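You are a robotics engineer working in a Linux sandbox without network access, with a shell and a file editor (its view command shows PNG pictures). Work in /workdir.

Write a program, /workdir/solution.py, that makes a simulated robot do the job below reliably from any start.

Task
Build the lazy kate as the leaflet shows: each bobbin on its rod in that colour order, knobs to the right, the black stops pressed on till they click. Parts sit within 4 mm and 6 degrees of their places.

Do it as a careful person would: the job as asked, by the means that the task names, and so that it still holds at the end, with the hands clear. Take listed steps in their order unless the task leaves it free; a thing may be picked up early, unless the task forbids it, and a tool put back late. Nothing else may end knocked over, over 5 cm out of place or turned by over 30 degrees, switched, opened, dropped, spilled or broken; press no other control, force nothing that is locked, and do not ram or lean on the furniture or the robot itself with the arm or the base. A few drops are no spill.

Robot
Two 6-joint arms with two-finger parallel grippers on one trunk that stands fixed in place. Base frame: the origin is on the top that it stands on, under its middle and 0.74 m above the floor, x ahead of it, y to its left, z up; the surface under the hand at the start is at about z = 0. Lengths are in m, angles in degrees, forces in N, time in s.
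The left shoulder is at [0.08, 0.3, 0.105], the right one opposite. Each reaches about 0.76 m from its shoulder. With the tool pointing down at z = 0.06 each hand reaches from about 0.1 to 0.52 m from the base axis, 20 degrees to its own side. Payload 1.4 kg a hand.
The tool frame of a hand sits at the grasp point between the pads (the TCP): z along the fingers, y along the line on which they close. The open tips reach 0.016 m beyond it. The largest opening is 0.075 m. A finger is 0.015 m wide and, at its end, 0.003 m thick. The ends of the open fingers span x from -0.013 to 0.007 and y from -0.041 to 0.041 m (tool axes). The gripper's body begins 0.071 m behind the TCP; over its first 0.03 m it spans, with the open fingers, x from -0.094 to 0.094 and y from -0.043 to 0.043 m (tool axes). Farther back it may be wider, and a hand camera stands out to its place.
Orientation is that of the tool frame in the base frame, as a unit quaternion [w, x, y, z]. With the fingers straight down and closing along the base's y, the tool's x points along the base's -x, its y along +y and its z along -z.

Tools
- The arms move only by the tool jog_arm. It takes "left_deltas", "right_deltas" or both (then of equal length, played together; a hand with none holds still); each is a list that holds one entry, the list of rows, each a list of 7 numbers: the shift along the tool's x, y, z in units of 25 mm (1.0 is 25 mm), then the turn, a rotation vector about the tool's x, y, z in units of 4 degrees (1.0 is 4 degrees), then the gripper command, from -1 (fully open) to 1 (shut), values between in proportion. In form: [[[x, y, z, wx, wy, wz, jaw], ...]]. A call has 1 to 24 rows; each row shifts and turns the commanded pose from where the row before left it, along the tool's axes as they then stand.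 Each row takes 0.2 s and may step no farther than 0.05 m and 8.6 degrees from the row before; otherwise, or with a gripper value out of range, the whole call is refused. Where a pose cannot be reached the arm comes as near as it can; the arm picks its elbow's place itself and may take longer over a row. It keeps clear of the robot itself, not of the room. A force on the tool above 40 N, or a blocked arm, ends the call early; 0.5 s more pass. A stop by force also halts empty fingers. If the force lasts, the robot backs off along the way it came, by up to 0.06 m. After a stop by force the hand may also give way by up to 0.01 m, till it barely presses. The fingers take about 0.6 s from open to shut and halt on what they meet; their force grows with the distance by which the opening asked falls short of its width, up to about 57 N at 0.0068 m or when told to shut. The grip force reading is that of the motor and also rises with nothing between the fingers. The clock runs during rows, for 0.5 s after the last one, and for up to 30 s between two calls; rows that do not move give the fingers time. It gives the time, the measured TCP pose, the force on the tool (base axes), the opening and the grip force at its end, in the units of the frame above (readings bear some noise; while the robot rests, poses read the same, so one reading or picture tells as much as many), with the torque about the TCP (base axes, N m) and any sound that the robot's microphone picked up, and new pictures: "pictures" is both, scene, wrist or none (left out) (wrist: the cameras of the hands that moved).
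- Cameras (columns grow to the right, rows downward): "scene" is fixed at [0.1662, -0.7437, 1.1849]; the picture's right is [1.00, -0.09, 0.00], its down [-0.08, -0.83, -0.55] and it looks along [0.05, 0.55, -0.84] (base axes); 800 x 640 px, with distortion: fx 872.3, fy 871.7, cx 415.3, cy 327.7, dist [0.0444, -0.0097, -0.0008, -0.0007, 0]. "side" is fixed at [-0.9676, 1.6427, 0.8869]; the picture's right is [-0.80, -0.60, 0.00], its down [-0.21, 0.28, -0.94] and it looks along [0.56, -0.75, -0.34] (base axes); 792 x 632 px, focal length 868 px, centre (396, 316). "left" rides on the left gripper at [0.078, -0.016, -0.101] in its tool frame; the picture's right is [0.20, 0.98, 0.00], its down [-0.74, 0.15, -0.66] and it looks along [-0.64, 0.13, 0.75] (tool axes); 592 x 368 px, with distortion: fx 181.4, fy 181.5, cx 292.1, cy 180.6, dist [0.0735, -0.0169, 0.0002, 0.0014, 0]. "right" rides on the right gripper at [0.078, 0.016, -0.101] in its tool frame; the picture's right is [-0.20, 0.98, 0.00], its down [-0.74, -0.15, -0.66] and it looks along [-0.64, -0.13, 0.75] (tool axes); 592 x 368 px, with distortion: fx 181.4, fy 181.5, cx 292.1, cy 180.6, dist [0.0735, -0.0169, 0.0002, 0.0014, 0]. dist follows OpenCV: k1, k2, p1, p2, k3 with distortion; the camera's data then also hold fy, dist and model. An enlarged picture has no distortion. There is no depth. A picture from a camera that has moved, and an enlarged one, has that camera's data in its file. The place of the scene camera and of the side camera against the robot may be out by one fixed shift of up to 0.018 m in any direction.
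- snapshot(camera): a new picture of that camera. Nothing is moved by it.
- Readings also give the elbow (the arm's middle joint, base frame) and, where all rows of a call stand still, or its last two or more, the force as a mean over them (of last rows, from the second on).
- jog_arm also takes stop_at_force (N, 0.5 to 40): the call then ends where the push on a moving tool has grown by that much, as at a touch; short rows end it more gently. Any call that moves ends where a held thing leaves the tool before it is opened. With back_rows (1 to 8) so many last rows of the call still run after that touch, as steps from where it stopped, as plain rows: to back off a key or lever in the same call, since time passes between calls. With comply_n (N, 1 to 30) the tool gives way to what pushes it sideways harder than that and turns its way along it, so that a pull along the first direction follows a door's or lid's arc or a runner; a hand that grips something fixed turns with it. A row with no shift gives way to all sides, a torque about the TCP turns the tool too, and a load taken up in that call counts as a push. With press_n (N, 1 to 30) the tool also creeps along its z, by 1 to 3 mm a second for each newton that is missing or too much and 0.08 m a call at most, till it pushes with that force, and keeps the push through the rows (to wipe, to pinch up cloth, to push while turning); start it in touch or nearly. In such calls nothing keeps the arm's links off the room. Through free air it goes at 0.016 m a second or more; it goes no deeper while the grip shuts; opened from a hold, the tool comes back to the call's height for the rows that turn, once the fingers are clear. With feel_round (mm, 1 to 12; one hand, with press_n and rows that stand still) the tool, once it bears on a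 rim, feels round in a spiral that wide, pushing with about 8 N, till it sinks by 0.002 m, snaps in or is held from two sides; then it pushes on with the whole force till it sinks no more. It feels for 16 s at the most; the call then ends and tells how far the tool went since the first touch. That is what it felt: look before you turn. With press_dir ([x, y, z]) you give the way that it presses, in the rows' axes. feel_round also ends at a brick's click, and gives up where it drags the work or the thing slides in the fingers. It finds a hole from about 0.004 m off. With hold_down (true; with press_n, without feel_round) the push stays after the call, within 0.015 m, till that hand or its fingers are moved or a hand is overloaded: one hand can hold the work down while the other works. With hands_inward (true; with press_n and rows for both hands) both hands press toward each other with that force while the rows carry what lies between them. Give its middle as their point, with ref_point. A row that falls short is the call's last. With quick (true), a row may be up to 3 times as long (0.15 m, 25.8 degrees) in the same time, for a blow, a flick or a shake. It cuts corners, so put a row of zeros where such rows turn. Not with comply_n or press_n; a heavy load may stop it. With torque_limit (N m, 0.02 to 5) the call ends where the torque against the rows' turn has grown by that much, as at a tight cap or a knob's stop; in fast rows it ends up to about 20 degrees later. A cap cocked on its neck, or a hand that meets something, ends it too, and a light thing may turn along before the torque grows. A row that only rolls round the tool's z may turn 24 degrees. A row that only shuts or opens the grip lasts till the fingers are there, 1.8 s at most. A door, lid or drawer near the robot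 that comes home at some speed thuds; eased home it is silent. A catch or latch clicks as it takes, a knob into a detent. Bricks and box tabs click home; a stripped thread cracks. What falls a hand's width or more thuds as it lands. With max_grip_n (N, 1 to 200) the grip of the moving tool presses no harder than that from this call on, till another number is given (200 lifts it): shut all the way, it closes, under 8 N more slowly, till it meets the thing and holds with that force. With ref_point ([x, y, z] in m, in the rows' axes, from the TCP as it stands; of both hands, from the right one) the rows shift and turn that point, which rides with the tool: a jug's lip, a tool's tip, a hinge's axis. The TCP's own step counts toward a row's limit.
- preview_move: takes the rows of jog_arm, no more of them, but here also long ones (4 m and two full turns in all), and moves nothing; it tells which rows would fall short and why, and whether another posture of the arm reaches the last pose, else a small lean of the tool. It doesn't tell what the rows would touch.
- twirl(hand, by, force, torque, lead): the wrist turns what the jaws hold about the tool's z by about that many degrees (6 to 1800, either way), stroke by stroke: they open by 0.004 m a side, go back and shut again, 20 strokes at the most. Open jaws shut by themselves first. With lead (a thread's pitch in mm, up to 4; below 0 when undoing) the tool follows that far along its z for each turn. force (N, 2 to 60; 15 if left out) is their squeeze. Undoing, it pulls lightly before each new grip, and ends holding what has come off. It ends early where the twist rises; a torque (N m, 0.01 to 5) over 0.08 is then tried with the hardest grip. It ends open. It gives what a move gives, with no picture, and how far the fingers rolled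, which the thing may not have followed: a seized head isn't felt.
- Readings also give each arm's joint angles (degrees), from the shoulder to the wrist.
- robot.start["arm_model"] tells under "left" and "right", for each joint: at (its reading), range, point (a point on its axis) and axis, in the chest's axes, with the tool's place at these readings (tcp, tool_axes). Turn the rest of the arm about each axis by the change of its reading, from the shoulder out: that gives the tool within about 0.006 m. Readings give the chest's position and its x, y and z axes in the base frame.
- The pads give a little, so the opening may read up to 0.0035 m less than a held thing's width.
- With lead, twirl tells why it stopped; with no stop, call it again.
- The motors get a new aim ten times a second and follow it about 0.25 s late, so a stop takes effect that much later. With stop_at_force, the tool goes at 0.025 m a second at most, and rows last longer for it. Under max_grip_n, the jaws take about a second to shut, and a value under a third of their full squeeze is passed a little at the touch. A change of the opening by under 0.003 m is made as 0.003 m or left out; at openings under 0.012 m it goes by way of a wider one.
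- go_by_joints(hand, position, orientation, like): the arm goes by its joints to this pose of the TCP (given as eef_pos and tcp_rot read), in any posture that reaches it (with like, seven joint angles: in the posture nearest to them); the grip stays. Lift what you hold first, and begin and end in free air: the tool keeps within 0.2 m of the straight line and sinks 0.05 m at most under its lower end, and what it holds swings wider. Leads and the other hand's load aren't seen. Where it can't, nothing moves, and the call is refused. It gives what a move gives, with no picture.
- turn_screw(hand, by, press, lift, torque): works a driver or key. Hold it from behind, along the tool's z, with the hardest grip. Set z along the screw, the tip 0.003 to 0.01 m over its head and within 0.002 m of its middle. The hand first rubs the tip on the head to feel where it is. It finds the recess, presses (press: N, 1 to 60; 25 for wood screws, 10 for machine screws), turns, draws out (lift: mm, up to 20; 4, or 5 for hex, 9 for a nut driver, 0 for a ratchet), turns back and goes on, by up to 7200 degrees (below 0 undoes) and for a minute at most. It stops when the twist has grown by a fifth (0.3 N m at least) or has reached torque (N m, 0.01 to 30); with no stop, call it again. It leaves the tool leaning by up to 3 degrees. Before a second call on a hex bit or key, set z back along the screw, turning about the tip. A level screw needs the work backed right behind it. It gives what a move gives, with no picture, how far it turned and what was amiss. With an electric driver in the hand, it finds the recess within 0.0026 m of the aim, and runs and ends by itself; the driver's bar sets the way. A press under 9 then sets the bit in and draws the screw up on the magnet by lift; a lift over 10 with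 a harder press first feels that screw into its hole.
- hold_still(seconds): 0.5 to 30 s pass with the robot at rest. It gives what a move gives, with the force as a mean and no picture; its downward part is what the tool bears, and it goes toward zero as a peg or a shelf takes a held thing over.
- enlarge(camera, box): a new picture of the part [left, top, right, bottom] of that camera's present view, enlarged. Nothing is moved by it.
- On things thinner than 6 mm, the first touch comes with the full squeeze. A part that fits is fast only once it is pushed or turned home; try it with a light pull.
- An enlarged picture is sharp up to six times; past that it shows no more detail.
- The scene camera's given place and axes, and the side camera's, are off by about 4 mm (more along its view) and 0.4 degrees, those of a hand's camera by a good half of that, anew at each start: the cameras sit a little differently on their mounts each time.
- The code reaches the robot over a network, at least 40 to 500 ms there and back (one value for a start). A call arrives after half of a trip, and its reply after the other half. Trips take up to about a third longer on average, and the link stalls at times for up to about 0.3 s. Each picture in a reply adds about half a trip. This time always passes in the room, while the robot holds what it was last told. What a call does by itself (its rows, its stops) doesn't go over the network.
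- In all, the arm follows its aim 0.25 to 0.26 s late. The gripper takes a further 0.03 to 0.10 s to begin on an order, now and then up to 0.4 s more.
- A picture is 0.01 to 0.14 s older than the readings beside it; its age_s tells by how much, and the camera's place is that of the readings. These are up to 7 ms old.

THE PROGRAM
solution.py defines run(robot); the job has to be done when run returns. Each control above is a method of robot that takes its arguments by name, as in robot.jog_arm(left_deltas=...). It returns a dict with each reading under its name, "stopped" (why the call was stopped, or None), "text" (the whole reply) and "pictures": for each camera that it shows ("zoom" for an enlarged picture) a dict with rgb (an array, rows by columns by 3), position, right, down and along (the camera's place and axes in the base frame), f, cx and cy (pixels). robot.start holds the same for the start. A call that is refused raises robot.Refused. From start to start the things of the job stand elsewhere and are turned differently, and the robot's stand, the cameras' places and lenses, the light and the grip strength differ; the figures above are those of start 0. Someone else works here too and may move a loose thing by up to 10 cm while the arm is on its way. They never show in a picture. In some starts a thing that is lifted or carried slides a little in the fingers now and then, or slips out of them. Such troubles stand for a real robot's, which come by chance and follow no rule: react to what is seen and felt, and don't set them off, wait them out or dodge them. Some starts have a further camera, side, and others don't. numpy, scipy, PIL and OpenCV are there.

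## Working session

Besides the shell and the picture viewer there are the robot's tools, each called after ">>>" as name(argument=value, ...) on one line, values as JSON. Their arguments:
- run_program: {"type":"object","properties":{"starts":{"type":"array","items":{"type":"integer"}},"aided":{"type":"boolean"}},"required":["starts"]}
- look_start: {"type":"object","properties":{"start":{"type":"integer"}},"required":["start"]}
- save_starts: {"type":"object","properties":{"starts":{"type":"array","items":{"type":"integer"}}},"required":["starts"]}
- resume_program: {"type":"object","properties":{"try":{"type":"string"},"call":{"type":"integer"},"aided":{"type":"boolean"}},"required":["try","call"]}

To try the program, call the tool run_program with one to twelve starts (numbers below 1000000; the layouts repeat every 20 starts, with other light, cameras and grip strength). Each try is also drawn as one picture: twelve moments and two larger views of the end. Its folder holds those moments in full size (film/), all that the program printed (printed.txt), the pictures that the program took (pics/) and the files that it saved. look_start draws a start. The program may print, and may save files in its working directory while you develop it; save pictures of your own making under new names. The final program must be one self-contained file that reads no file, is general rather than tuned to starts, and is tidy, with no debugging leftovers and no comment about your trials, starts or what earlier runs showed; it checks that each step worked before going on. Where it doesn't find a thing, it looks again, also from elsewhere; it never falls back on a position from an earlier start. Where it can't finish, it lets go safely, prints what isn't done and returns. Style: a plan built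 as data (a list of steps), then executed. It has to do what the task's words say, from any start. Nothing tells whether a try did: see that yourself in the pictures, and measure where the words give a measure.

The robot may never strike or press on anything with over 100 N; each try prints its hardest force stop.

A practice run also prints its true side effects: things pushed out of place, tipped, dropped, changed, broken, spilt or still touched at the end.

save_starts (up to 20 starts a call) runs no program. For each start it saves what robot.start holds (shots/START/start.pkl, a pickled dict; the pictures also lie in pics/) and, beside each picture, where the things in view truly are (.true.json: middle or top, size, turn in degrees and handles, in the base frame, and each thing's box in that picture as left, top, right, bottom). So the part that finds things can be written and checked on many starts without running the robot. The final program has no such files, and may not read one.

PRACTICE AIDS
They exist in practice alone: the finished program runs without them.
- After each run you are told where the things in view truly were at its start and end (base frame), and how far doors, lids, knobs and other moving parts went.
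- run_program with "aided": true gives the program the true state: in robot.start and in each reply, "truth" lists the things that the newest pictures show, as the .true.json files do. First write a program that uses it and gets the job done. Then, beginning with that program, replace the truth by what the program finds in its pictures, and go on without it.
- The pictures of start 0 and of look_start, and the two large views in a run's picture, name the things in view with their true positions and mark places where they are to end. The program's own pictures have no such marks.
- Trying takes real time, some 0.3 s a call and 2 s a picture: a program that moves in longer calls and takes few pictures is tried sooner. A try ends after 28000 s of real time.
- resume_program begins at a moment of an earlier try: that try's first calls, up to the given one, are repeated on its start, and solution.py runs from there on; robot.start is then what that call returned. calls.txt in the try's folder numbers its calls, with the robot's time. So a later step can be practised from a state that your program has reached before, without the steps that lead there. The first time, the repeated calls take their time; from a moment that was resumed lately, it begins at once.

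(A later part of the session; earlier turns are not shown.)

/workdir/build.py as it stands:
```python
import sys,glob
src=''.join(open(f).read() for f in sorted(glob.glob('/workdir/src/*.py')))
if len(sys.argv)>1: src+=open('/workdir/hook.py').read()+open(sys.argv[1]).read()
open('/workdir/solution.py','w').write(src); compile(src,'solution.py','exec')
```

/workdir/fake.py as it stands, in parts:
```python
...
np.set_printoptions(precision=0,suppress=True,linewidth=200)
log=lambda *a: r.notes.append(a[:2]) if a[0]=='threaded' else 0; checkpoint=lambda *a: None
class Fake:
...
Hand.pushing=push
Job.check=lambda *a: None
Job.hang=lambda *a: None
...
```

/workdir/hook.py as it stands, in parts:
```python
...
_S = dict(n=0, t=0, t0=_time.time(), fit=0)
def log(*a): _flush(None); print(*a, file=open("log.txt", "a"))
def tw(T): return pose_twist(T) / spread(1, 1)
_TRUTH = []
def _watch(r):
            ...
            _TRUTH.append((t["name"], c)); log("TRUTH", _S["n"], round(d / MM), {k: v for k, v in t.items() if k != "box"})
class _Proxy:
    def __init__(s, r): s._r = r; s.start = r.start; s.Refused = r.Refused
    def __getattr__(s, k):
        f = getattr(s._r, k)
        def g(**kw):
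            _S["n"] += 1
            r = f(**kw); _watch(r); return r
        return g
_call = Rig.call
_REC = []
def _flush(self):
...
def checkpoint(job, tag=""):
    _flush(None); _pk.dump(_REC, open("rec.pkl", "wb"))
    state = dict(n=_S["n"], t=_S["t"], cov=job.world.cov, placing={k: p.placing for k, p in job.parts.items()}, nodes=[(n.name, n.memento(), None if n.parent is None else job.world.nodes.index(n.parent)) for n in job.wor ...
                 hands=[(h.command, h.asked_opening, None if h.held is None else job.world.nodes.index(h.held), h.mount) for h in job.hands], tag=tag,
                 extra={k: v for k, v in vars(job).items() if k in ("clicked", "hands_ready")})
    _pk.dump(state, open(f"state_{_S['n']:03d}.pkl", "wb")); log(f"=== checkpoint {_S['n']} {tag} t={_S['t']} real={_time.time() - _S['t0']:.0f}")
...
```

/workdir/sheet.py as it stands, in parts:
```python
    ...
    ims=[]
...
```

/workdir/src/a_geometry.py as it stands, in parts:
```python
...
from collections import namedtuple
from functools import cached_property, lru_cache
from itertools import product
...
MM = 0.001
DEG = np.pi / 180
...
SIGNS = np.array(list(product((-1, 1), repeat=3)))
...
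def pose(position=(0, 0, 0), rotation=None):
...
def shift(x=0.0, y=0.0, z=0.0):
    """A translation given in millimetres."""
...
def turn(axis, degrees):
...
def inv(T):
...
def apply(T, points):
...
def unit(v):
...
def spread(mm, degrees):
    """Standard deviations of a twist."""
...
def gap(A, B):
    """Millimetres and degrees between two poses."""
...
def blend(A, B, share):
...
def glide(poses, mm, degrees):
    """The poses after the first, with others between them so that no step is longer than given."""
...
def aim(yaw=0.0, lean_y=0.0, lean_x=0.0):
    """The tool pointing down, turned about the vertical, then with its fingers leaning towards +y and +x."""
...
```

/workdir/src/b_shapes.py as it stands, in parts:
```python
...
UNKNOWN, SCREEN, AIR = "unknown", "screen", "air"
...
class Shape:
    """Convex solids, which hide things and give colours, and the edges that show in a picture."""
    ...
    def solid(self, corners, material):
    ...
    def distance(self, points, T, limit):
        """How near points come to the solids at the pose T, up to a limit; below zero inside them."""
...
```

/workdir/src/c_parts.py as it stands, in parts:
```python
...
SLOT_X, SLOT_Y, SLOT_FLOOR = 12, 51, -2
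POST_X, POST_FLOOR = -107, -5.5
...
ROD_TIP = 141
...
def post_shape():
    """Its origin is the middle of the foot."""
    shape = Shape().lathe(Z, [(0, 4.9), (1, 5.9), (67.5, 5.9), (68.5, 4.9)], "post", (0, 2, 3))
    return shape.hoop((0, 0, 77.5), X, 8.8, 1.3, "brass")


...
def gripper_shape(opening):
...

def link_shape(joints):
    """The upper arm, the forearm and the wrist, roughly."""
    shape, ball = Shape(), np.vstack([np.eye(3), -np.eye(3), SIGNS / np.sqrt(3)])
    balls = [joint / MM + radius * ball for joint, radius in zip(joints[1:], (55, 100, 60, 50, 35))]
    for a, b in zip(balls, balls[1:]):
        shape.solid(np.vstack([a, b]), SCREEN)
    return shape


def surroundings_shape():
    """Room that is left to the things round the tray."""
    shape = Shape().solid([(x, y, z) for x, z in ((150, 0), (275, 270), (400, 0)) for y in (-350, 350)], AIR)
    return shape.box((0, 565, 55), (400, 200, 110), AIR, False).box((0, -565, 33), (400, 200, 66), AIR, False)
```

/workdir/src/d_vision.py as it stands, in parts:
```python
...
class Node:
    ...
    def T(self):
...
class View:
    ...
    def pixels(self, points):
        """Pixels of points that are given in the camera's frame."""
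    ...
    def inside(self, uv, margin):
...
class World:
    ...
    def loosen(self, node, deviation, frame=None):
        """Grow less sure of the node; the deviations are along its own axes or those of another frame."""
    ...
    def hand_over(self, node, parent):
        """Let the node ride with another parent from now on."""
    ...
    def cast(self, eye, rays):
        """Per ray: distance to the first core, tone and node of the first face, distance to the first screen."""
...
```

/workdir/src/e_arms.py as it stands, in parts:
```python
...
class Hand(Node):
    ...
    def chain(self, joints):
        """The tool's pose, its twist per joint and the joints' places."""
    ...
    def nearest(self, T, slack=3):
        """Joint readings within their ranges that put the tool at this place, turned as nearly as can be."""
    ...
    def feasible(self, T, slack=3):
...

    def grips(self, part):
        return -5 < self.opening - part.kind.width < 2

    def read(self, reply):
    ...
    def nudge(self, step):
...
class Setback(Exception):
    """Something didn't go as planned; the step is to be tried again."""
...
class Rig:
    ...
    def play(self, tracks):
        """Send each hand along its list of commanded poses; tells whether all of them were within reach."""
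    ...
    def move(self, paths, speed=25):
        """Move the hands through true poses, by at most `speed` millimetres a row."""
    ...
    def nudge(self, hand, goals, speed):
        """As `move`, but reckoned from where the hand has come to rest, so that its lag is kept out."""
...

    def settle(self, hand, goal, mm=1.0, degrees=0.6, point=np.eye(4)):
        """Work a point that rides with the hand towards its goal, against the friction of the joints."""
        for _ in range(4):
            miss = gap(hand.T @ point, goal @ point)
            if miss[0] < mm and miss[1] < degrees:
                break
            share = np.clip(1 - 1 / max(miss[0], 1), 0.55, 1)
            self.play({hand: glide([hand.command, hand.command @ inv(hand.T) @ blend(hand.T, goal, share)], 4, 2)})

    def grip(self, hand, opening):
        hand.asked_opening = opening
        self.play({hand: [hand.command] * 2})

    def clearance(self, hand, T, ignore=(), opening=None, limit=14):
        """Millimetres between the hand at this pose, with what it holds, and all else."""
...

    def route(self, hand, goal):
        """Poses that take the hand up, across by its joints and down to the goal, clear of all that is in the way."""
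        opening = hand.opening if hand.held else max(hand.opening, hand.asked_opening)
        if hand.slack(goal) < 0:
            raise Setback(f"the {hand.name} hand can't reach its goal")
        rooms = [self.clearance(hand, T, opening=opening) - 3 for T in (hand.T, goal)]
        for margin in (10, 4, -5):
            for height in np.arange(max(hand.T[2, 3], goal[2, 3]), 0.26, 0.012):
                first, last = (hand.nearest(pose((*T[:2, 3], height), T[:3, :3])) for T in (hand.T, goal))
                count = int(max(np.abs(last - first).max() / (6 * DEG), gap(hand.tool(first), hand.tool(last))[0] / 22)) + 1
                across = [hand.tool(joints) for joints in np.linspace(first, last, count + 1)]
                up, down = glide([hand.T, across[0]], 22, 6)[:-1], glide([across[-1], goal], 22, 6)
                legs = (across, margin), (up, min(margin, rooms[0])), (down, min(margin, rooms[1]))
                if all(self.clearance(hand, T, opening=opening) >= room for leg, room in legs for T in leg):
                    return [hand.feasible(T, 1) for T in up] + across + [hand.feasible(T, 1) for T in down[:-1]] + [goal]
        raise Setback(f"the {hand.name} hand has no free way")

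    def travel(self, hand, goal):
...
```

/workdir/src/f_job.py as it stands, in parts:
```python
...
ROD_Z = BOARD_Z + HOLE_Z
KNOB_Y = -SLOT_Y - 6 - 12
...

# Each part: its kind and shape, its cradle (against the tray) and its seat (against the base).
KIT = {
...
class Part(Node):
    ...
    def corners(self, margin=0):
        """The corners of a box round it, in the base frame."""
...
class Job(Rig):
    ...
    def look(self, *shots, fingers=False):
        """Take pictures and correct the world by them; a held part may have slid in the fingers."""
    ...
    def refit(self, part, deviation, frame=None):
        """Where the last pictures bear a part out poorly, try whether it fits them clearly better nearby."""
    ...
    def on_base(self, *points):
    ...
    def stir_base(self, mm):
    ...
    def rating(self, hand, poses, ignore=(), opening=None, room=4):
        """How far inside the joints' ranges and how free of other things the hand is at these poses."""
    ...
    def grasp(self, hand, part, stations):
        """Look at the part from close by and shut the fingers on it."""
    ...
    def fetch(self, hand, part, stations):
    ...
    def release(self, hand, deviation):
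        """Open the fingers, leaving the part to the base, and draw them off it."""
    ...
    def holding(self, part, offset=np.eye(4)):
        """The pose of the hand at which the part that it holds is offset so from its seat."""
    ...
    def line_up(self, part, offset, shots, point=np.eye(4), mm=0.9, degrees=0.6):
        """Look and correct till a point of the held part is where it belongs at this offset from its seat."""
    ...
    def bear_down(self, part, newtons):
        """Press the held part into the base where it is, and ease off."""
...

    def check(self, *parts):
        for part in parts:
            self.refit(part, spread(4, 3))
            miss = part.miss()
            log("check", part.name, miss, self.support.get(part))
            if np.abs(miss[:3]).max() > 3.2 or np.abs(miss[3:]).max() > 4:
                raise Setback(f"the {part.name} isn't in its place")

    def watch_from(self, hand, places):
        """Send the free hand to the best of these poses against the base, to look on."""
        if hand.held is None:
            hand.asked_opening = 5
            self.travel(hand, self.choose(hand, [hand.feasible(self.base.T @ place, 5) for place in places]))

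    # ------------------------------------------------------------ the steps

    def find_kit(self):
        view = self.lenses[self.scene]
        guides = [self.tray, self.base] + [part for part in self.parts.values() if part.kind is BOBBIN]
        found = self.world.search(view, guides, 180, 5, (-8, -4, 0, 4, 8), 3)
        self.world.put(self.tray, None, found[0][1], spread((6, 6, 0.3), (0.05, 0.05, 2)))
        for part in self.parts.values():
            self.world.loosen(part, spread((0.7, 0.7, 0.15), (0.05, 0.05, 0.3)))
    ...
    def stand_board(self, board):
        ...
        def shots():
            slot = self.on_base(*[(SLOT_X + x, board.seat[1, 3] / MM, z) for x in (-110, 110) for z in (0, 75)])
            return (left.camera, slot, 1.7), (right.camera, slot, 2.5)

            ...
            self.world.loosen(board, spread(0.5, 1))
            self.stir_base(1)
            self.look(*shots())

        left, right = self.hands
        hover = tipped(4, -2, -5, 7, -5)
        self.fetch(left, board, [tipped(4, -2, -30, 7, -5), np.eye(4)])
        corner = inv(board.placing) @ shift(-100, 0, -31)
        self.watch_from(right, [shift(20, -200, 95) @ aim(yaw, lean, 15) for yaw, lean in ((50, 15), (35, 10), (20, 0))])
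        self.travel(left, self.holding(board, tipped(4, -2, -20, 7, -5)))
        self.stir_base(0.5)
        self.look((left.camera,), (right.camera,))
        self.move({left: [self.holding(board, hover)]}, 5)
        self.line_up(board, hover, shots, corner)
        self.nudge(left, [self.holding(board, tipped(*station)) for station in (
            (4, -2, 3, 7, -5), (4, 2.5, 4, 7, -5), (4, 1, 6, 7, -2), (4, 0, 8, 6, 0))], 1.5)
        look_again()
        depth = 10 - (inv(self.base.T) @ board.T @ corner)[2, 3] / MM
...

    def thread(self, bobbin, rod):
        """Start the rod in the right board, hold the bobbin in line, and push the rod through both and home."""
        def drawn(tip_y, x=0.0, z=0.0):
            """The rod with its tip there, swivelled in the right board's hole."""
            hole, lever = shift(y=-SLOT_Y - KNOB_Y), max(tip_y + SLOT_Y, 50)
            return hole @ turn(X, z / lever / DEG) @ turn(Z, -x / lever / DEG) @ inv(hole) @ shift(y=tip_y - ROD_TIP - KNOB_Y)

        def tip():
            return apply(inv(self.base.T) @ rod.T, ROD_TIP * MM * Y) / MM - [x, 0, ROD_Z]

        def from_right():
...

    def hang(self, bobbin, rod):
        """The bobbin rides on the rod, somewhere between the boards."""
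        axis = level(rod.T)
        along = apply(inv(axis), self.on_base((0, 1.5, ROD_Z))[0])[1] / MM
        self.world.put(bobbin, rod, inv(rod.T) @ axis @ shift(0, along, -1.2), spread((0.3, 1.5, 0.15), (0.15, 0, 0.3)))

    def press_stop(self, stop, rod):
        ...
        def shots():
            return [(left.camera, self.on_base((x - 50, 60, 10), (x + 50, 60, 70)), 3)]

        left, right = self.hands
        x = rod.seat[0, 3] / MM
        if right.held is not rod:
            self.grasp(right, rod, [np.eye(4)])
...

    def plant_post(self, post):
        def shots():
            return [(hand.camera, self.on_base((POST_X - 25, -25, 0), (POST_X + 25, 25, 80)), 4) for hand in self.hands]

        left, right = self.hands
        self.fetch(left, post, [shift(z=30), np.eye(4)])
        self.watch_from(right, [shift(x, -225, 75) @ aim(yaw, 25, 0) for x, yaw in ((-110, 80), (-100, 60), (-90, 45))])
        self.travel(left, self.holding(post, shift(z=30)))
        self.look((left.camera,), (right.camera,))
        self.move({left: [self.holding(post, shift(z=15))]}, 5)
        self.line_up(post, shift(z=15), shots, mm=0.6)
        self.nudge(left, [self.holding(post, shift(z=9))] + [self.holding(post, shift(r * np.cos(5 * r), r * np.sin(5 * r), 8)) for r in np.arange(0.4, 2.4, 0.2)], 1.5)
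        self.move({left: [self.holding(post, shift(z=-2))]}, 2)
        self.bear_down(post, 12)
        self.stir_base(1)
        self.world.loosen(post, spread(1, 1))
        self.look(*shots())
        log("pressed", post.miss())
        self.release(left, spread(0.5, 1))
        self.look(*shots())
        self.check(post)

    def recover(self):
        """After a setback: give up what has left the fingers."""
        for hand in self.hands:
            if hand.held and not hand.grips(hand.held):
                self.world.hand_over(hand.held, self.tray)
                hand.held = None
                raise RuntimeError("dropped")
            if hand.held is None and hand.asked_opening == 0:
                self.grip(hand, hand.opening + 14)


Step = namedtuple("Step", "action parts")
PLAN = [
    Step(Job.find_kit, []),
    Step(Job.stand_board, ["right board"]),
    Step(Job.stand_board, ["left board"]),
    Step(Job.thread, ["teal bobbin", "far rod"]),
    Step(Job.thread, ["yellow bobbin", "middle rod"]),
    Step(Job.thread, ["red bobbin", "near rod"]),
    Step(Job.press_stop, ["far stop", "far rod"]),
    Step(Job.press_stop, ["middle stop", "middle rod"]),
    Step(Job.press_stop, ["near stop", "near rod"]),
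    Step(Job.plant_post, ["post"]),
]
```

View /workdir/view/s.png

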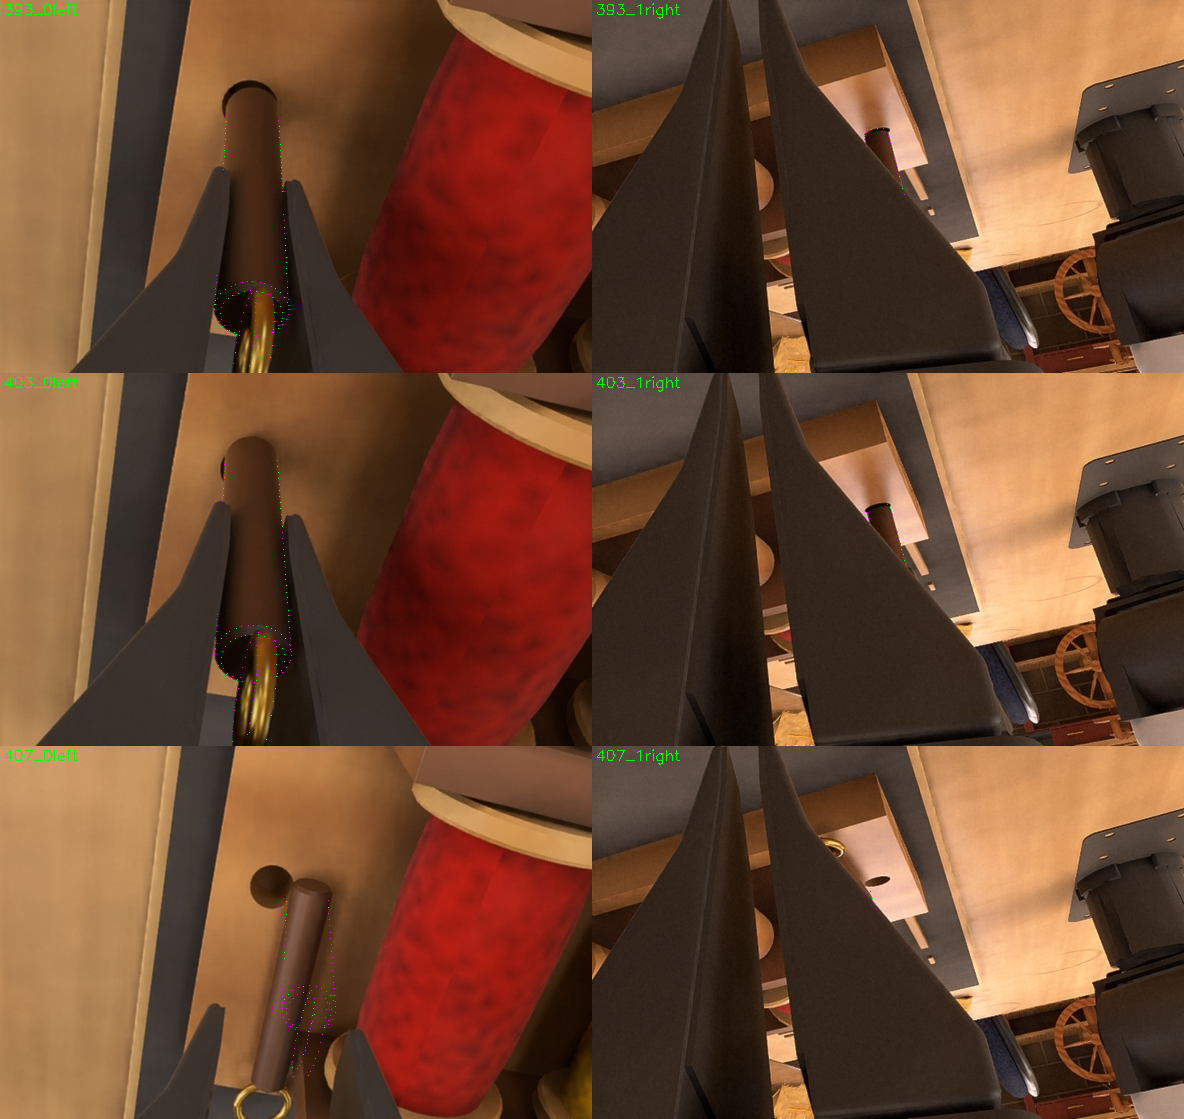

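```bash
cd /workdir && python3 sheet.py runs/012_start1/fit 2 019_0 023_1 026_0 026_1 031_0 031_1
```

```text
(no output)
```

View /workdir/view/s.png

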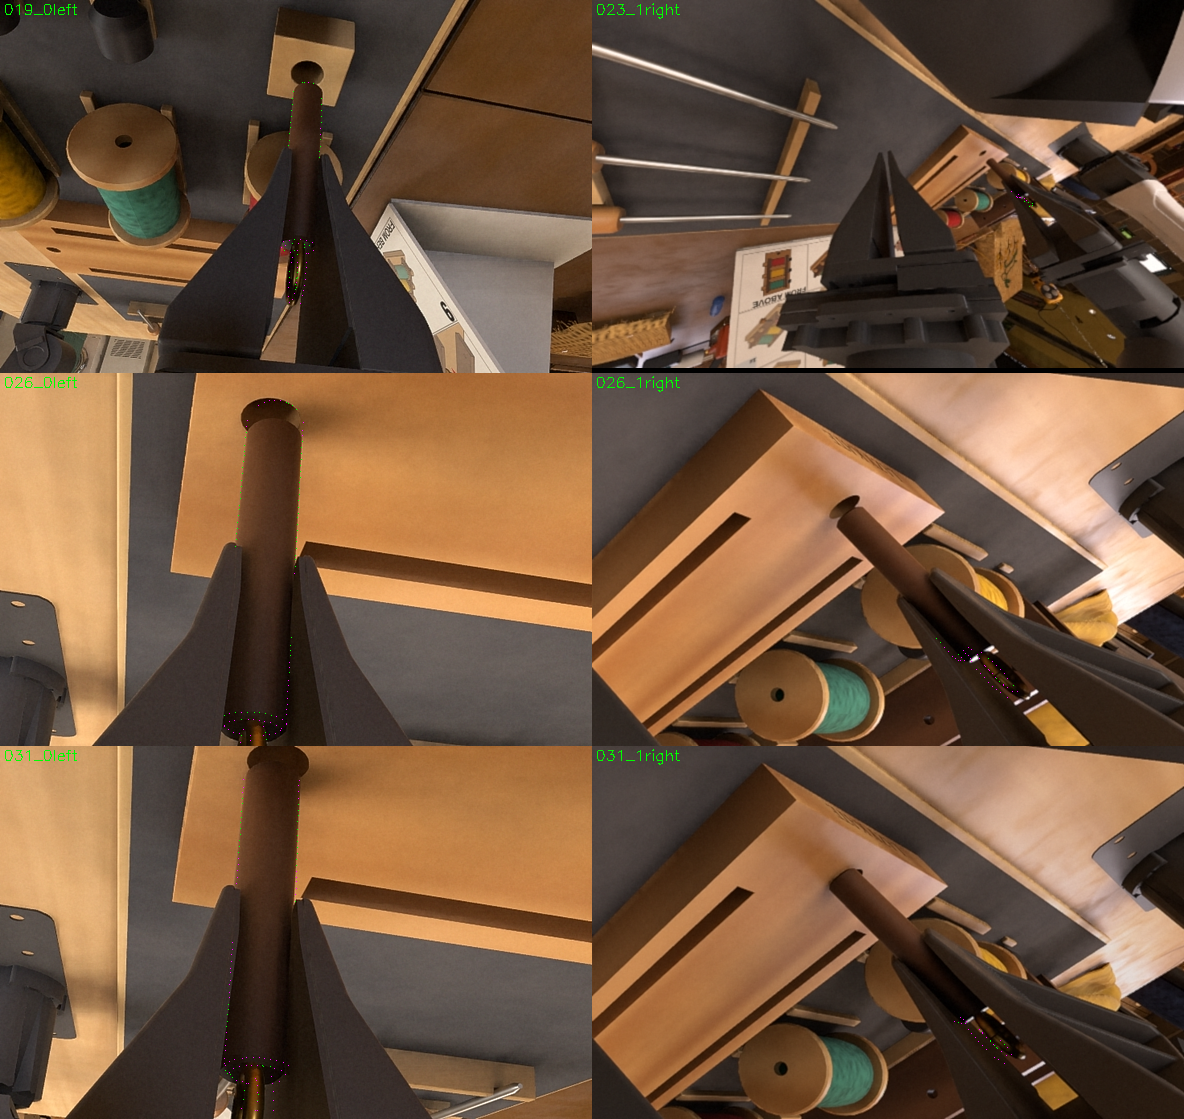

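```bash
cd /workdir && python3 - <<'EOF'
import re
p='src/c_parts.py'; s=open(p).read()
old=s[s.index('def link_shape(joints):'):s.index('def surroundings_shape')]
new='''def link_shape(joints):
    """The upper arm, the forearm and the wrist: the room to leave them, and the core that hides things."""
    shape, ball = Shape(), np.vstack([np.eye(3), -np.eye(3), SIGNS / np.sqrt(3)])
    for radii, material in (((55, 100, 60, 50, 35), AIR), ((45, 55, 35, 30, 30), SCREEN)):
        balls = [joint / MM + radius * ball for joint, radius in zip(joints[1:], radii)]
        for a, b in zip(balls, balls[1:]):
            shape.solid(np.vstack([a, b]), material)
    return shape


'''
s=s.replace(old,new)
s=s.replace('"post", (0, 2, 3))','"post", (1, 2))')
open(p,'w').write(s)

p='src/a_geometry.py'; s=open(p).read()
s=s.replace("from functools import","from contextlib import contextmanager\nfrom functools import")
open(p,'w').write(s)

p='src/e_arms.py'; s=open(p).read()
s=s.replace('''    def grips(self, part):''','''    @contextmanager
    def supposed_at(self, T):
        """Within this block the world has the arm at another pose."""
        kept = self.local, self.shape, self.links.shape
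        self.local, self.links.shape = T, link_shape(self.chain(self.nearest(T, 0))[2])
        self.shape = self.shape if self.held else gripper_shape(self.asked_opening)
        yield
        self.local, self.shape, self.links.shape = kept

    def grips(self, part):''')
old=s[s.index('    def settle(self'):s.index('    def grip(self')]
new='''    def settle(self, hand, goal, mm=1.0, degrees=0.6, point=np.eye(4)):
        """Work a point that rides with the hand towards its goal against the joints' friction; ease off if it is held up."""
        command, first = hand.command, gap(hand.T @ point, goal @ point)[0]
        for _ in range(4):
            miss = gap(hand.T @ point, goal @ point)
            if miss[0] < mm and miss[1] < degrees:
                return
            share = np.clip(1 - 1 / max(miss[0], 1), 0.55, 1)
            self.play({hand: glide([hand.command, hand.command @ inv(hand.T) @ blend(hand.T, goal, share)], 4, 2)})
        if gap(hand.T @ point, goal @ point)[0] > max(2 * mm, 0.7 * first):
            self.play({hand: glide([hand.command, command], 4, 2)})

'''
s=s.replace(old,new)
s=s.replace('''    def route(self, hand, goal):''','''    def elbow_room(self):
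        """Millimetres between either gripper and the other arm, up to what the robot wants."""
        return min(other.links.shape.distance(apply(hand.T, hand.shape.skin), np.eye(4), 35 * MM)
                   for hand, other in (self.hands, self.hands[::-1])) / MM

    def in_sight(self, camera, points):
        """The share of these points that a camera sees."""
        lens, eye, local = self.lenses[camera], camera.T[:3, 3], apply(inv(camera.T), points)
        core, _, _, screened = self.world.cast(eye, unit(points - eye))
        free = np.minimum(core, screened) > np.linalg.norm(local, axis=1) - MM
        return np.mean(free & (local[:, 2] > 0) & lens.inside(lens.pixels(local), 25))

    def route(self, hand, goal):''')
open(p,'w').write(s)

p='src/f_job.py'; s=open(p).read()
old=s[s.index('    def check(self'):s.index('    # ------------------------------------------------------------ the steps')]
new='''    def check(self, *parts, mm=3.2):
        for part in parts:
            self.refit(part, spread(4, 3))
            miss = part.miss()
            log("check", part.name, miss, self.support.get(part))
            if np.any(np.abs(miss[:3]) > mm) or np.abs(miss[3:]).max() > 4:
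                raise Setback(f"the {part.name} isn't in its place")

    def watch_from(self, hand, places, points, work):
        """Send the free hand to the pose, of these against the base, that shows the points while the other hand is at `work`."""
        def merit(rank):
            with hand.supposed_at(poses[rank]):
                view = 25 * self.in_sight(hand.camera, points) + self.elbow_room()
            return self.rating(hand, [poses[rank]], room=12) + view - 0.3 * rank

        hand.asked_opening = 5
        poses = [hand.feasible(self.base.T @ place, 5) for place in places]
        with (self.left if hand is self.right else self.right).supposed_at(work):
            best = max(range(len(poses)), key=merit)
            log("watch", hand.name, best, np.array([merit(k) for k in range(len(poses))]))
        if np.any(np.greater(gap(hand.T, poses[best]), (8, 4))):
            self.travel(hand, poses[best])

    def around(self, x, y, z, size):
        """The corners of a box on the base."""
        return self.on_base(*((x, y, z) + SIGNS * size / 2))

'''
s=s.replace(old,new)
s=s.replace('''        self.watch_from(right, [shift(20, -200, 95) @ aim(yaw, lean, 15) for yaw, lean in ((50, 15), (35, 10), (20, 0))])
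''','''        slot_y = board.seat[1, 3] / MM
        self.watch_from(right, [shift(20, slot_y - away, 95) @ aim(yaw, lean, 15) for away in (180, 205, 230)
                                for yaw, lean in ((50, 15), (35, 10), (20, 0))],
                        self.around(SLOT_X, slot_y - 9, 30, (200, 0, 30)), self.holding(board))
''')
s=s.replace('''            slot = self.on_base(*[(SLOT_X + x, board.seat[1, 3] / MM, z) for x in (-110, 110) for z in (0, 75)])
''','''            slot = self.around(SLOT_X, slot_y, 38, (220, 0, 75))
''')
old=s[s.index('    def thread(self'):s.index('    def hang(self')]
new='''    def tip(self, rod):
        """Millimetres from the middle of the rod's seat to its tip, in the base's axes."""
        return apply(inv(self.base.T) @ rod.T, ROD_TIP * MM * Y) / MM - rod.seat[:3, 3] / MM * (1, 0, 1)

    def from_right(self):
        return self.right.camera, self.on_base((-90, -57, 90), (115, -57, 10)), 2.5

    def from_left(self, rod):
        return self.left.camera, self.around(rod.seat[0, 3] / MM, 60, 40, (100, 0, 60)), 3

    def start_rod(self, rod):
        """Put the rod's tip into its hole in the right board."""
        def shots():
            return (left.camera, [rod.T[:3, 3], *self.on_base((x, 30, 60))], 2.5), self.from_right()

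        left, right = self.hands
        x = rod.seat[0, 3] / MM
        self.fetch(right, rod, [drawn(-75), np.eye(4)])
        self.watch_from(left, [shift(x - 10, -10, 105) @ aim(yaw, 0, lean) for yaw, lean in ((-20, 25), (-20, 35), (-35, 30), (-20, 15))],
                        self.around(x, -75, 66, (20, 40, 0)), self.holding(rod, drawn(-47)))
        self.travel(right, self.holding(rod, drawn(-75)))
        self.look((left.camera,), (right.camera,))
        self.move({right: [self.holding(rod, drawn(-61))]}, 5)
        self.line_up(rod, drawn(-61), shots, shift(y=ROD_TIP))
        self.nudge(right, [self.holding(rod, drawn(-48))], 2.5)
        self.stir_base(0.5)
        self.world.loosen(rod, spread(0.2, 0.3))
        self.look(*shots())
        log("started", self.tip(rod), rod.miss())
        if self.tip(rod)[1] < -53:
            self.move({right: [self.holding(rod, drawn(-70))]}, 5)
            raise Setback(f"the {rod.name} didn't enter the right board")

    def thread_bobbin(self, bobbin, rod):
        """Hold the bobbin between the boards, push the rod into it and leave it hanging there."""
        def shots():
            return (left.camera, bobbin.corners(25), 2), self.from_right(), (self.scene, bobbin.corners(40), 6)

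        left, right = self.hands
        if self.tip(rod)[1] > -46:
            self.move({right: [self.holding(rod, drawn(-49))]}, 3)
            self.settle(right, self.holding(rod, drawn(-49)), 1.5, 1.5)
        self.fetch(left, bobbin, [shift(z=55), np.eye(4)])
        if np.linalg.norm(bobbin.miss()[:3]) > 20:
            self.travel(left, self.holding(bobbin, shift(z=55)))
            self.line_up(bobbin, shift(z=52), shots, mm=1.1, degrees=0.8)
            for aside in (0, -3, 3):
                self.nudge(left, [self.holding(bobbin, shift(0, aside, height)) for height in (52, 36)], 4)
                log("between", aside, bobbin.miss())
                if bobbin.miss()[2] < 41:
                    break
                self.move({left: [self.holding(bobbin, shift(0, aside, 54))]}, 5)
            else:
                raise Setback(f"the {bobbin.name} didn't go between the boards")
            self.nudge(left, [self.holding(bobbin, shift(y=aside))], 6)
        self.line_up(bobbin, np.eye(4), shots, mm=1.3, degrees=0.9)
        last = next((y for y in range(30, -15, -5) if self.clearance(right, self.holding(rod, drawn(y)), self.things) > 12), -15)
        for depth in (-25, last):
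            self.move({right: [self.holding(rod, drawn(depth))]}, 4)
            if self.tip(rod)[1] < depth - 8:
                raise Setback(f"the {rod.name} didn't enter the {bobbin.name}")
        self.stir_base(0.5)
        self.world.loosen(rod, spread(0.3, 0.5))
        self.look(*shots())
        log("threaded", depth, self.tip(rod), rod.miss(), bobbin.miss())
        if self.tip(rod)[1] < depth - 10:
            raise Setback(f"the {rod.name} didn't enter the {bobbin.name}")
        self.check(bobbin, mm=(4, 7, 4))
        self.release(left, spread(1, 1))

    def push_home(self, bobbin, rod):
        """Steer the rod's tip, which the bobbin hides, through the left board till the knob is home."""
        def shots():
            self.hang(bobbin, rod)
            camera, points, zoom = self.from_left(rod)
            return (camera, [*points, *self.on_base((x, -57, 70))], zoom), self.from_right()

        left, right = self.hands
        x = rod.seat[0, 3] / MM
        if right.held is not rod:
            self.grasp(right, rod, [np.eye(4)])
        self.watch_from(left, [shift(x, 125, 85) @ aim(-90, -lean, roll) for lean, roll in ((35, 0), (35, 15), (25, 0), (35, -15))],
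                        self.around(x, 60, ROD_Z, (16, 0, 16)), self.holding(rod))
        for aside, above in ((0, 0.4), (0, 2), (1.5, 0.4), (-1.5, 0.4), (0, -1)):
            if self.tip(rod)[1] > 52:
                break
            self.move({right: [self.holding(rod, drawn(39, aside, above))]}, 4)
            self.world.loosen(rod, spread(0.3, 0.7))
            self.line_up(rod, drawn(39, aside, above), shots, shift(y=ROD_TIP), 1.1, 1)
            self.nudge(right, [self.holding(rod, drawn(58, aside, above))], 2.5)
            log("second hole", self.tip(rod))
        if self.tip(rod)[1] <= 52:
            raise Setback(f"the {rod.name} didn't enter the left board")
        self.move({right: [self.holding(rod, shift(y=4))]}, 3)
        self.stir_base(1)
        self.world.loosen(rod, spread(0.3, 0.5))
        self.look(*shots())
        self.check(rod, mm=4)
        self.move({right: [right.T]})
        self.release(right, spread(0.5, 0.7))
        self.world.hand_over(bobbin, self.base)

'''
s=s.replace(old,new)
s=s.replace('''# Each part: its kind and shape''','''
def drawn(tip_y, x=0.0, z=0.0):
    """A rod against its seat when its tip is there, swivelled in the right board's hole."""
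    hole, lever = shift(y=-SLOT_Y - KNOB_Y), max(tip_y + SLOT_Y, 50)
    return hole @ turn(X, z / lever / DEG) @ turn(Z, -x / lever / DEG) @ inv(hole) @ shift(y=tip_y - ROD_TIP - KNOB_Y)


# Each part: its kind and shape''')
s=s.replace('''            return [(left.camera, self.on_base((x - 50, 60, 10), (x + 50, 60, 70)), 3)]

        left, right = self.hands
        x = rod.seat[0, 3] / MM
''','''            return [self.from_left(rod)]

        left, right = self.hands
''')
old=s[s.index('    def plant_post(self'):s.index('    def recover(self')]
new='''    def plant_post(self, post):
        """Lower the post into its hole, lifting and aiming anew where it meets the rim."""
        def shots():
            return [(hand.camera, self.around(POST_X, 0, 40, (50, 50, 80)), 4) for hand in self.hands]

        left, right = self.hands
        rim = 10 - POST_FLOOR
        self.fetch(left, post, [shift(z=rim + 18), np.eye(4)])
        self.watch_from(right, [shift(x, -225, 75) @ aim(yaw, 25, lean) for lean in (0, 15) for x, yaw in ((-110, 80), (-100, 60), (-90, 45))],
                        self.around(POST_X, -8, 25, (20, 0, 26)), self.holding(post))
        self.travel(left, self.holding(post, shift(z=rim + 18)))
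        self.look((left.camera,), (right.camera,))
        for x, y in ((0, 0), (0, 0), (0, 1), (0, -1), (1, 0), (-1, 0)):
            self.move({left: [self.holding(post, shift(x, y, rim + 4))]}, 5)
            self.world.loosen(post, spread(0.5, 0.7))
            self.line_up(post, shift(x, y, rim + 2.5), shots, mm=0.7)
            self.nudge(left, [self.holding(post, shift(x, y, rim - 7))], 1.5)
            log("dipped", post.miss())
            if post.miss()[2] < rim - 3.5:
                break
        else:
            raise Setback("the post didn't find its hole")
        self.move({left: [self.holding(post, shift(z=-1))]}, 2)
        self.bear_down(post, 8)
        self.stir_base(1)
        self.world.loosen(post, spread(1, 1))
        self.look(*shots())
        self.check(post)
        self.release(left, spread(0.5, 1))
        self.look(*shots())
        self.check(post)

'''
s=s.replace(old,new)
old=s[s.index('Step = namedtuple'):]
new='''Step = namedtuple("Step", "action parts")
PLAN = [
    Step(Job.find_kit, []),
    Step(Job.stand_board, ["right board"]),
    Step(Job.stand_board, ["left board"]),
    Step(Job.start_rod, ["far rod"]),
    Step(Job.thread_bobbin, ["teal bobbin", "far rod"]),
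    Step(Job.push_home, ["teal bobbin", "far rod"]),
    Step(Job.start_rod, ["middle rod"]),
    Step(Job.thread_bobbin, ["yellow bobbin", "middle rod"]),
    Step(Job.push_home, ["yellow bobbin", "middle rod"]),
    Step(Job.start_rod, ["near rod"]),
    Step(Job.thread_bobbin, ["red bobbin", "near rod"]),
    Step(Job.push_home, ["red bobbin", "near rod"]),
    Step(Job.press_stop, ["far stop", "far rod"]),
    Step(Job.press_stop, ["middle stop", "middle rod"]),
    Step(Job.press_stop, ["near stop", "near rod"]),
    Step(Job.plant_post, ["post"]),
]
'''
s=s.replace(old,new)
open(p,'w').write(s)

s=open('hook.py').read()
old=s[s.index('_TRUTH = []'):s.index('class _Proxy')]
new='''_TRUTH = {}
def _watch(r):
    """Aided runs: keep the truth, and note loose things that are seen at a new place."""
    j = _S.get("job")
    if r.get("truth"): _TRUTH[_S["n"]] = r["truth"]
    for t in r.get("truth") or []:
        c = np.array(t.get("centre", t.get("top", (0, 0, 0))), float)
        if j is None or not any(w in t["name"] for w in ("bobbin", "side board", "stop", "post", "kate base")): continue
        mine = [p for p in j.parts.values() if p.name.split()[-1] == t["name"].split()[-1]]
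        d = min(np.linalg.norm(p.corners().mean(0) - c) for p in mine); seen = _S.setdefault("seen", [])
        if d > 0.012 and not any(n == t["name"] and np.linalg.norm(c - o) < 0.01 for n, o in seen):
            seen.append((t["name"], c)); log("TRUTH", _S["n"], round(d / MM), t["name"], c / MM, t.get("turn"))
'''
s=s.replace(old,new)
s=s.replace('r = f(**kw); _watch(r); return r','r = f(**kw)\n            if k in ("snapshot", "enlarge"): _watch(r)\n            return r')
s=s.replace('_flush(None); _pk.dump(_REC, open("rec.pkl", "wb"))','_flush(None); _pk.dump(_REC, open("rec.pkl", "wb")); _pk.dump(_TRUTH, open("truth.pkl", "wb"))')
open('hook.py','w').write(s)
s=open('fake.py').read()
s=s.replace("r.notes.append(a[:2]) if a[0]=='threaded' else 0","r.notes.append(a[:2]) if a[0]=='threaded' else r.notes.append((a[1],a[2],a[3].round().astype(int).tolist())) if a[0]=='watch' else 0").replace("Job.check=lambda *a: None","Job.check=lambda *a,**k: None")
open('fake.py','w').write(s)
EOF
export OMP_NUM_THREADS=1 OPENBLAS_NUM_THREADS=1; (python3 fake.py 0 1 10 > f1.txt 2>&1 &  python3 fake.py 14 9 13 > f2.txt 2>&1; wait); sed -e "s/('push slack'[^)]*),\? \?//g; s/cpu.*//; s/array//g" f1.txt | cut -c1-210 | head -36
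```

```text
start 0 [0.315, 0.005, 0.018]
   find_kit [] {'left': ([ 5., 14.]), 'right': ([ 6., 14.])} 
   stand_board ['right board:g0,0,0', ('right', 3, [64, 60, 59, 71, 65, 58, 70, 57, 57]), ] {'left': ([15.,  6.]), 'right': ([20., 14.])} 
   stand_board ['left board:g0,0,0', ('right', 3, [68, 64, 59, 71, 65, 58, 70, 57, 57]), ] {'left': ([15.,  6.]), 'right': ([32., 14.])} 
   start_rod ['far rod:g4,0,0', ('left', 0, [72, 72, 71, 67])] {'right': ([3., 4.]), 'left': ([21., 14.])} 
   thread_bobbin ['teal bobbin:g0,0,0', ('threaded', 10)] {'left': ([22.,  6.]), 'right': ([26., 14.])} 
   push_home [('left', 0, [72, 72, 71, 56])] {'left': ([28., 10.]), 'right': ([19.,  1.])} 
   start_rod ['middle rod:g4,0,0', ('left', 0, [72, 72, 71, 71])] {'right': ([10.,  4.]), 'left': ([24., 14.])} 
   thread_bobbin ['yellow bobbin:g0,0,0', ('threaded', 10)] {'left': ([23.,  6.]), 'right': ([29., 14.])} 
   push_home [('left', 0, [72, 72, 71, 59])] {'left': ([32., 10.]), 'right': ([25.,  1.])} 
   start_rod ['near rod:g1,0,0', ('left', 0, [72, 72, 71, 71])] {'right': ([8., 4.]), 'left': ([22., 14.])} 
   thread_bobbin ['red bobbin:g0,0,0', ('threaded', 15)] {'left': ([18.,  6.]), 'right': ([31., 14.])} 
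   push_home [('left', 0, [72, 72, 71, 59])] {'left': ([34., 11.]), 'right': ([32., -0.])} 
   press_stop ['far rod:g1,0,0', 'far stop:g0,0,1', ] {'right': ([23., -0.]), 'left': ([12.,  2.])} 
   press_stop ['middle rod:g1,0,0', 'middle stop:g0,0,0', ] {'right': ([23., -0.]), 'left': ([8., 3.])} 
   press_stop ['near rod:g1,0,0', 'near stop:g2,0,0', ] {'right': ([29., -0.]), 'left': ([8., 3.])} 
   plant_post ['post:g0,0,0', ('right', 1, [60, 72, 71, 65, 71, 70]), ] {'left': ([3., 6.]), 'right': ([20., 13.])} 
start 1 [0.265, -0.045, 0.018]
   find_kit [] {'left': ([ 3., 12.]), 'right': ([ 3., 12.])} 
   stand_board ['right board:g0,0,0', ('right', 3, [60, 60, 59, 71, 65, 58, 70, 57, 57]), ] {'left': ([9., 6.]), 'right': ([18., 14.])} 
   stand_board ['left board:g0,0,0', ('right', 3, [63, 60, 59, 71, 65, 58, 70, 57, 57]), ] {'left': ([9., 6.]), 'right': ([26., 14.])} 
   start_rod ['far rod:g3,0,2', (34, 'right', [('surroundings', -5)]), ('left', 0, [72, 72, 71, 64])] {'right': ([ 5., -5.]), 'left': ([16., 14.])} 
   thread_bobbin ['teal bobbin:g0,0,0', ('threaded', 30)] {'left': ([16.,  3.]), 'right': ([18., 14.])} 
   push_home [('left', 0, [72, 72, 71, 59])] {'left': ([33., 11.]), 'right': ([10., -1.])} 
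   start_rod ['middle rod:g4,4,0', ('left', 0, [72, 72, 71, 69])] {'right': ([ 2., -1.]), 'left': ([17., 14.])} 
   thread_bobbin ['yellow bobbin:g0,0,0', ('threaded', 10)] {'left': ([17.,  6.]), 'right': ([27., 14.])} 
   push_home [('left', 0, [72, 72, 71, 59])] {'left': ([40., 12.]), 'right': ([27.,  1.])} 
   start_rod ['near rod:g4,0,0', ('left', 0, [72, 72, 71, 70])] {'right': ([2., 4.]), 'left': ([15., 14.])} 
   thread_bobbin ['red bobbin:g0,0,0', ('threaded', 10)] {'left': ([15.,  6.]), 'right': ([23., 14.])} 
   push_home [('left', 0, [72, 72, 71, 59])] {'left': ([42., 12.]), 'right': ([27.,  1.])} 
   press_stop ['far rod:g1,0,0', 'far stop:g0,0,1', ] {'right': ([27., -0.]), 'left': ([19.,  2.])} 
   press_stop ['middle rod:g1,0,0', 'middle stop:g0,0,0', ] {'right': ([27., -0.]), 'left': ([13.,  3.])} 
   press_stop ['near rod:g1,0,0', 'near stop:g0,0,0', ] {'right': ([29., -0.]), 'left': ([9., 3.])} 
   plant_post ['post:g0,0,0', ('right', 2, [53, 69, 71, 61, 52, 46]), ] {'left': ([8., 6.]), 'right': ([10., 13.])} 
start 10 [0.315, -0.045, 0.018]
   find_kit [] {'left': ([ 5., 14.]), 'right': ([ 5., 14.])} 
```

```bash
cd /workdir && grep -hE "SETBACK|Error|start " f1.txt f2.txt | cut -c1-200; grep -h plant_post f2.txt | cut -c1-120; python3 build.py x3.py
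```

```text
start 0 [0.315, 0.005, 0.018]
start 1 [0.265, -0.045, 0.018]
start 10 [0.315, -0.045, 0.018]
start 14 [0.315, -0.095, 0.018]
start 9 [0.315, 0.105, 0.018]
start 13 [0.315, 0.055, 0.018]
   plant_post ['post:g0,0,0', ('right', 4, [54, 69, 71, 63, 71, 70]), ('push slack', 'left', 38)] {'left': array([7., 6.
   plant_post ['post:g3,0,0', ('right', 1, [60, 65, 65, 65, 65, 64]), ('push slack', 'left', 28)] {'left': array([3., 6.
   plant_post ['post:g3,0,0', ('right', 1, [60, 65, 65, 65, 65, 64]), ('push slack', 'left', 26)] {'left': array([3., 6.
```

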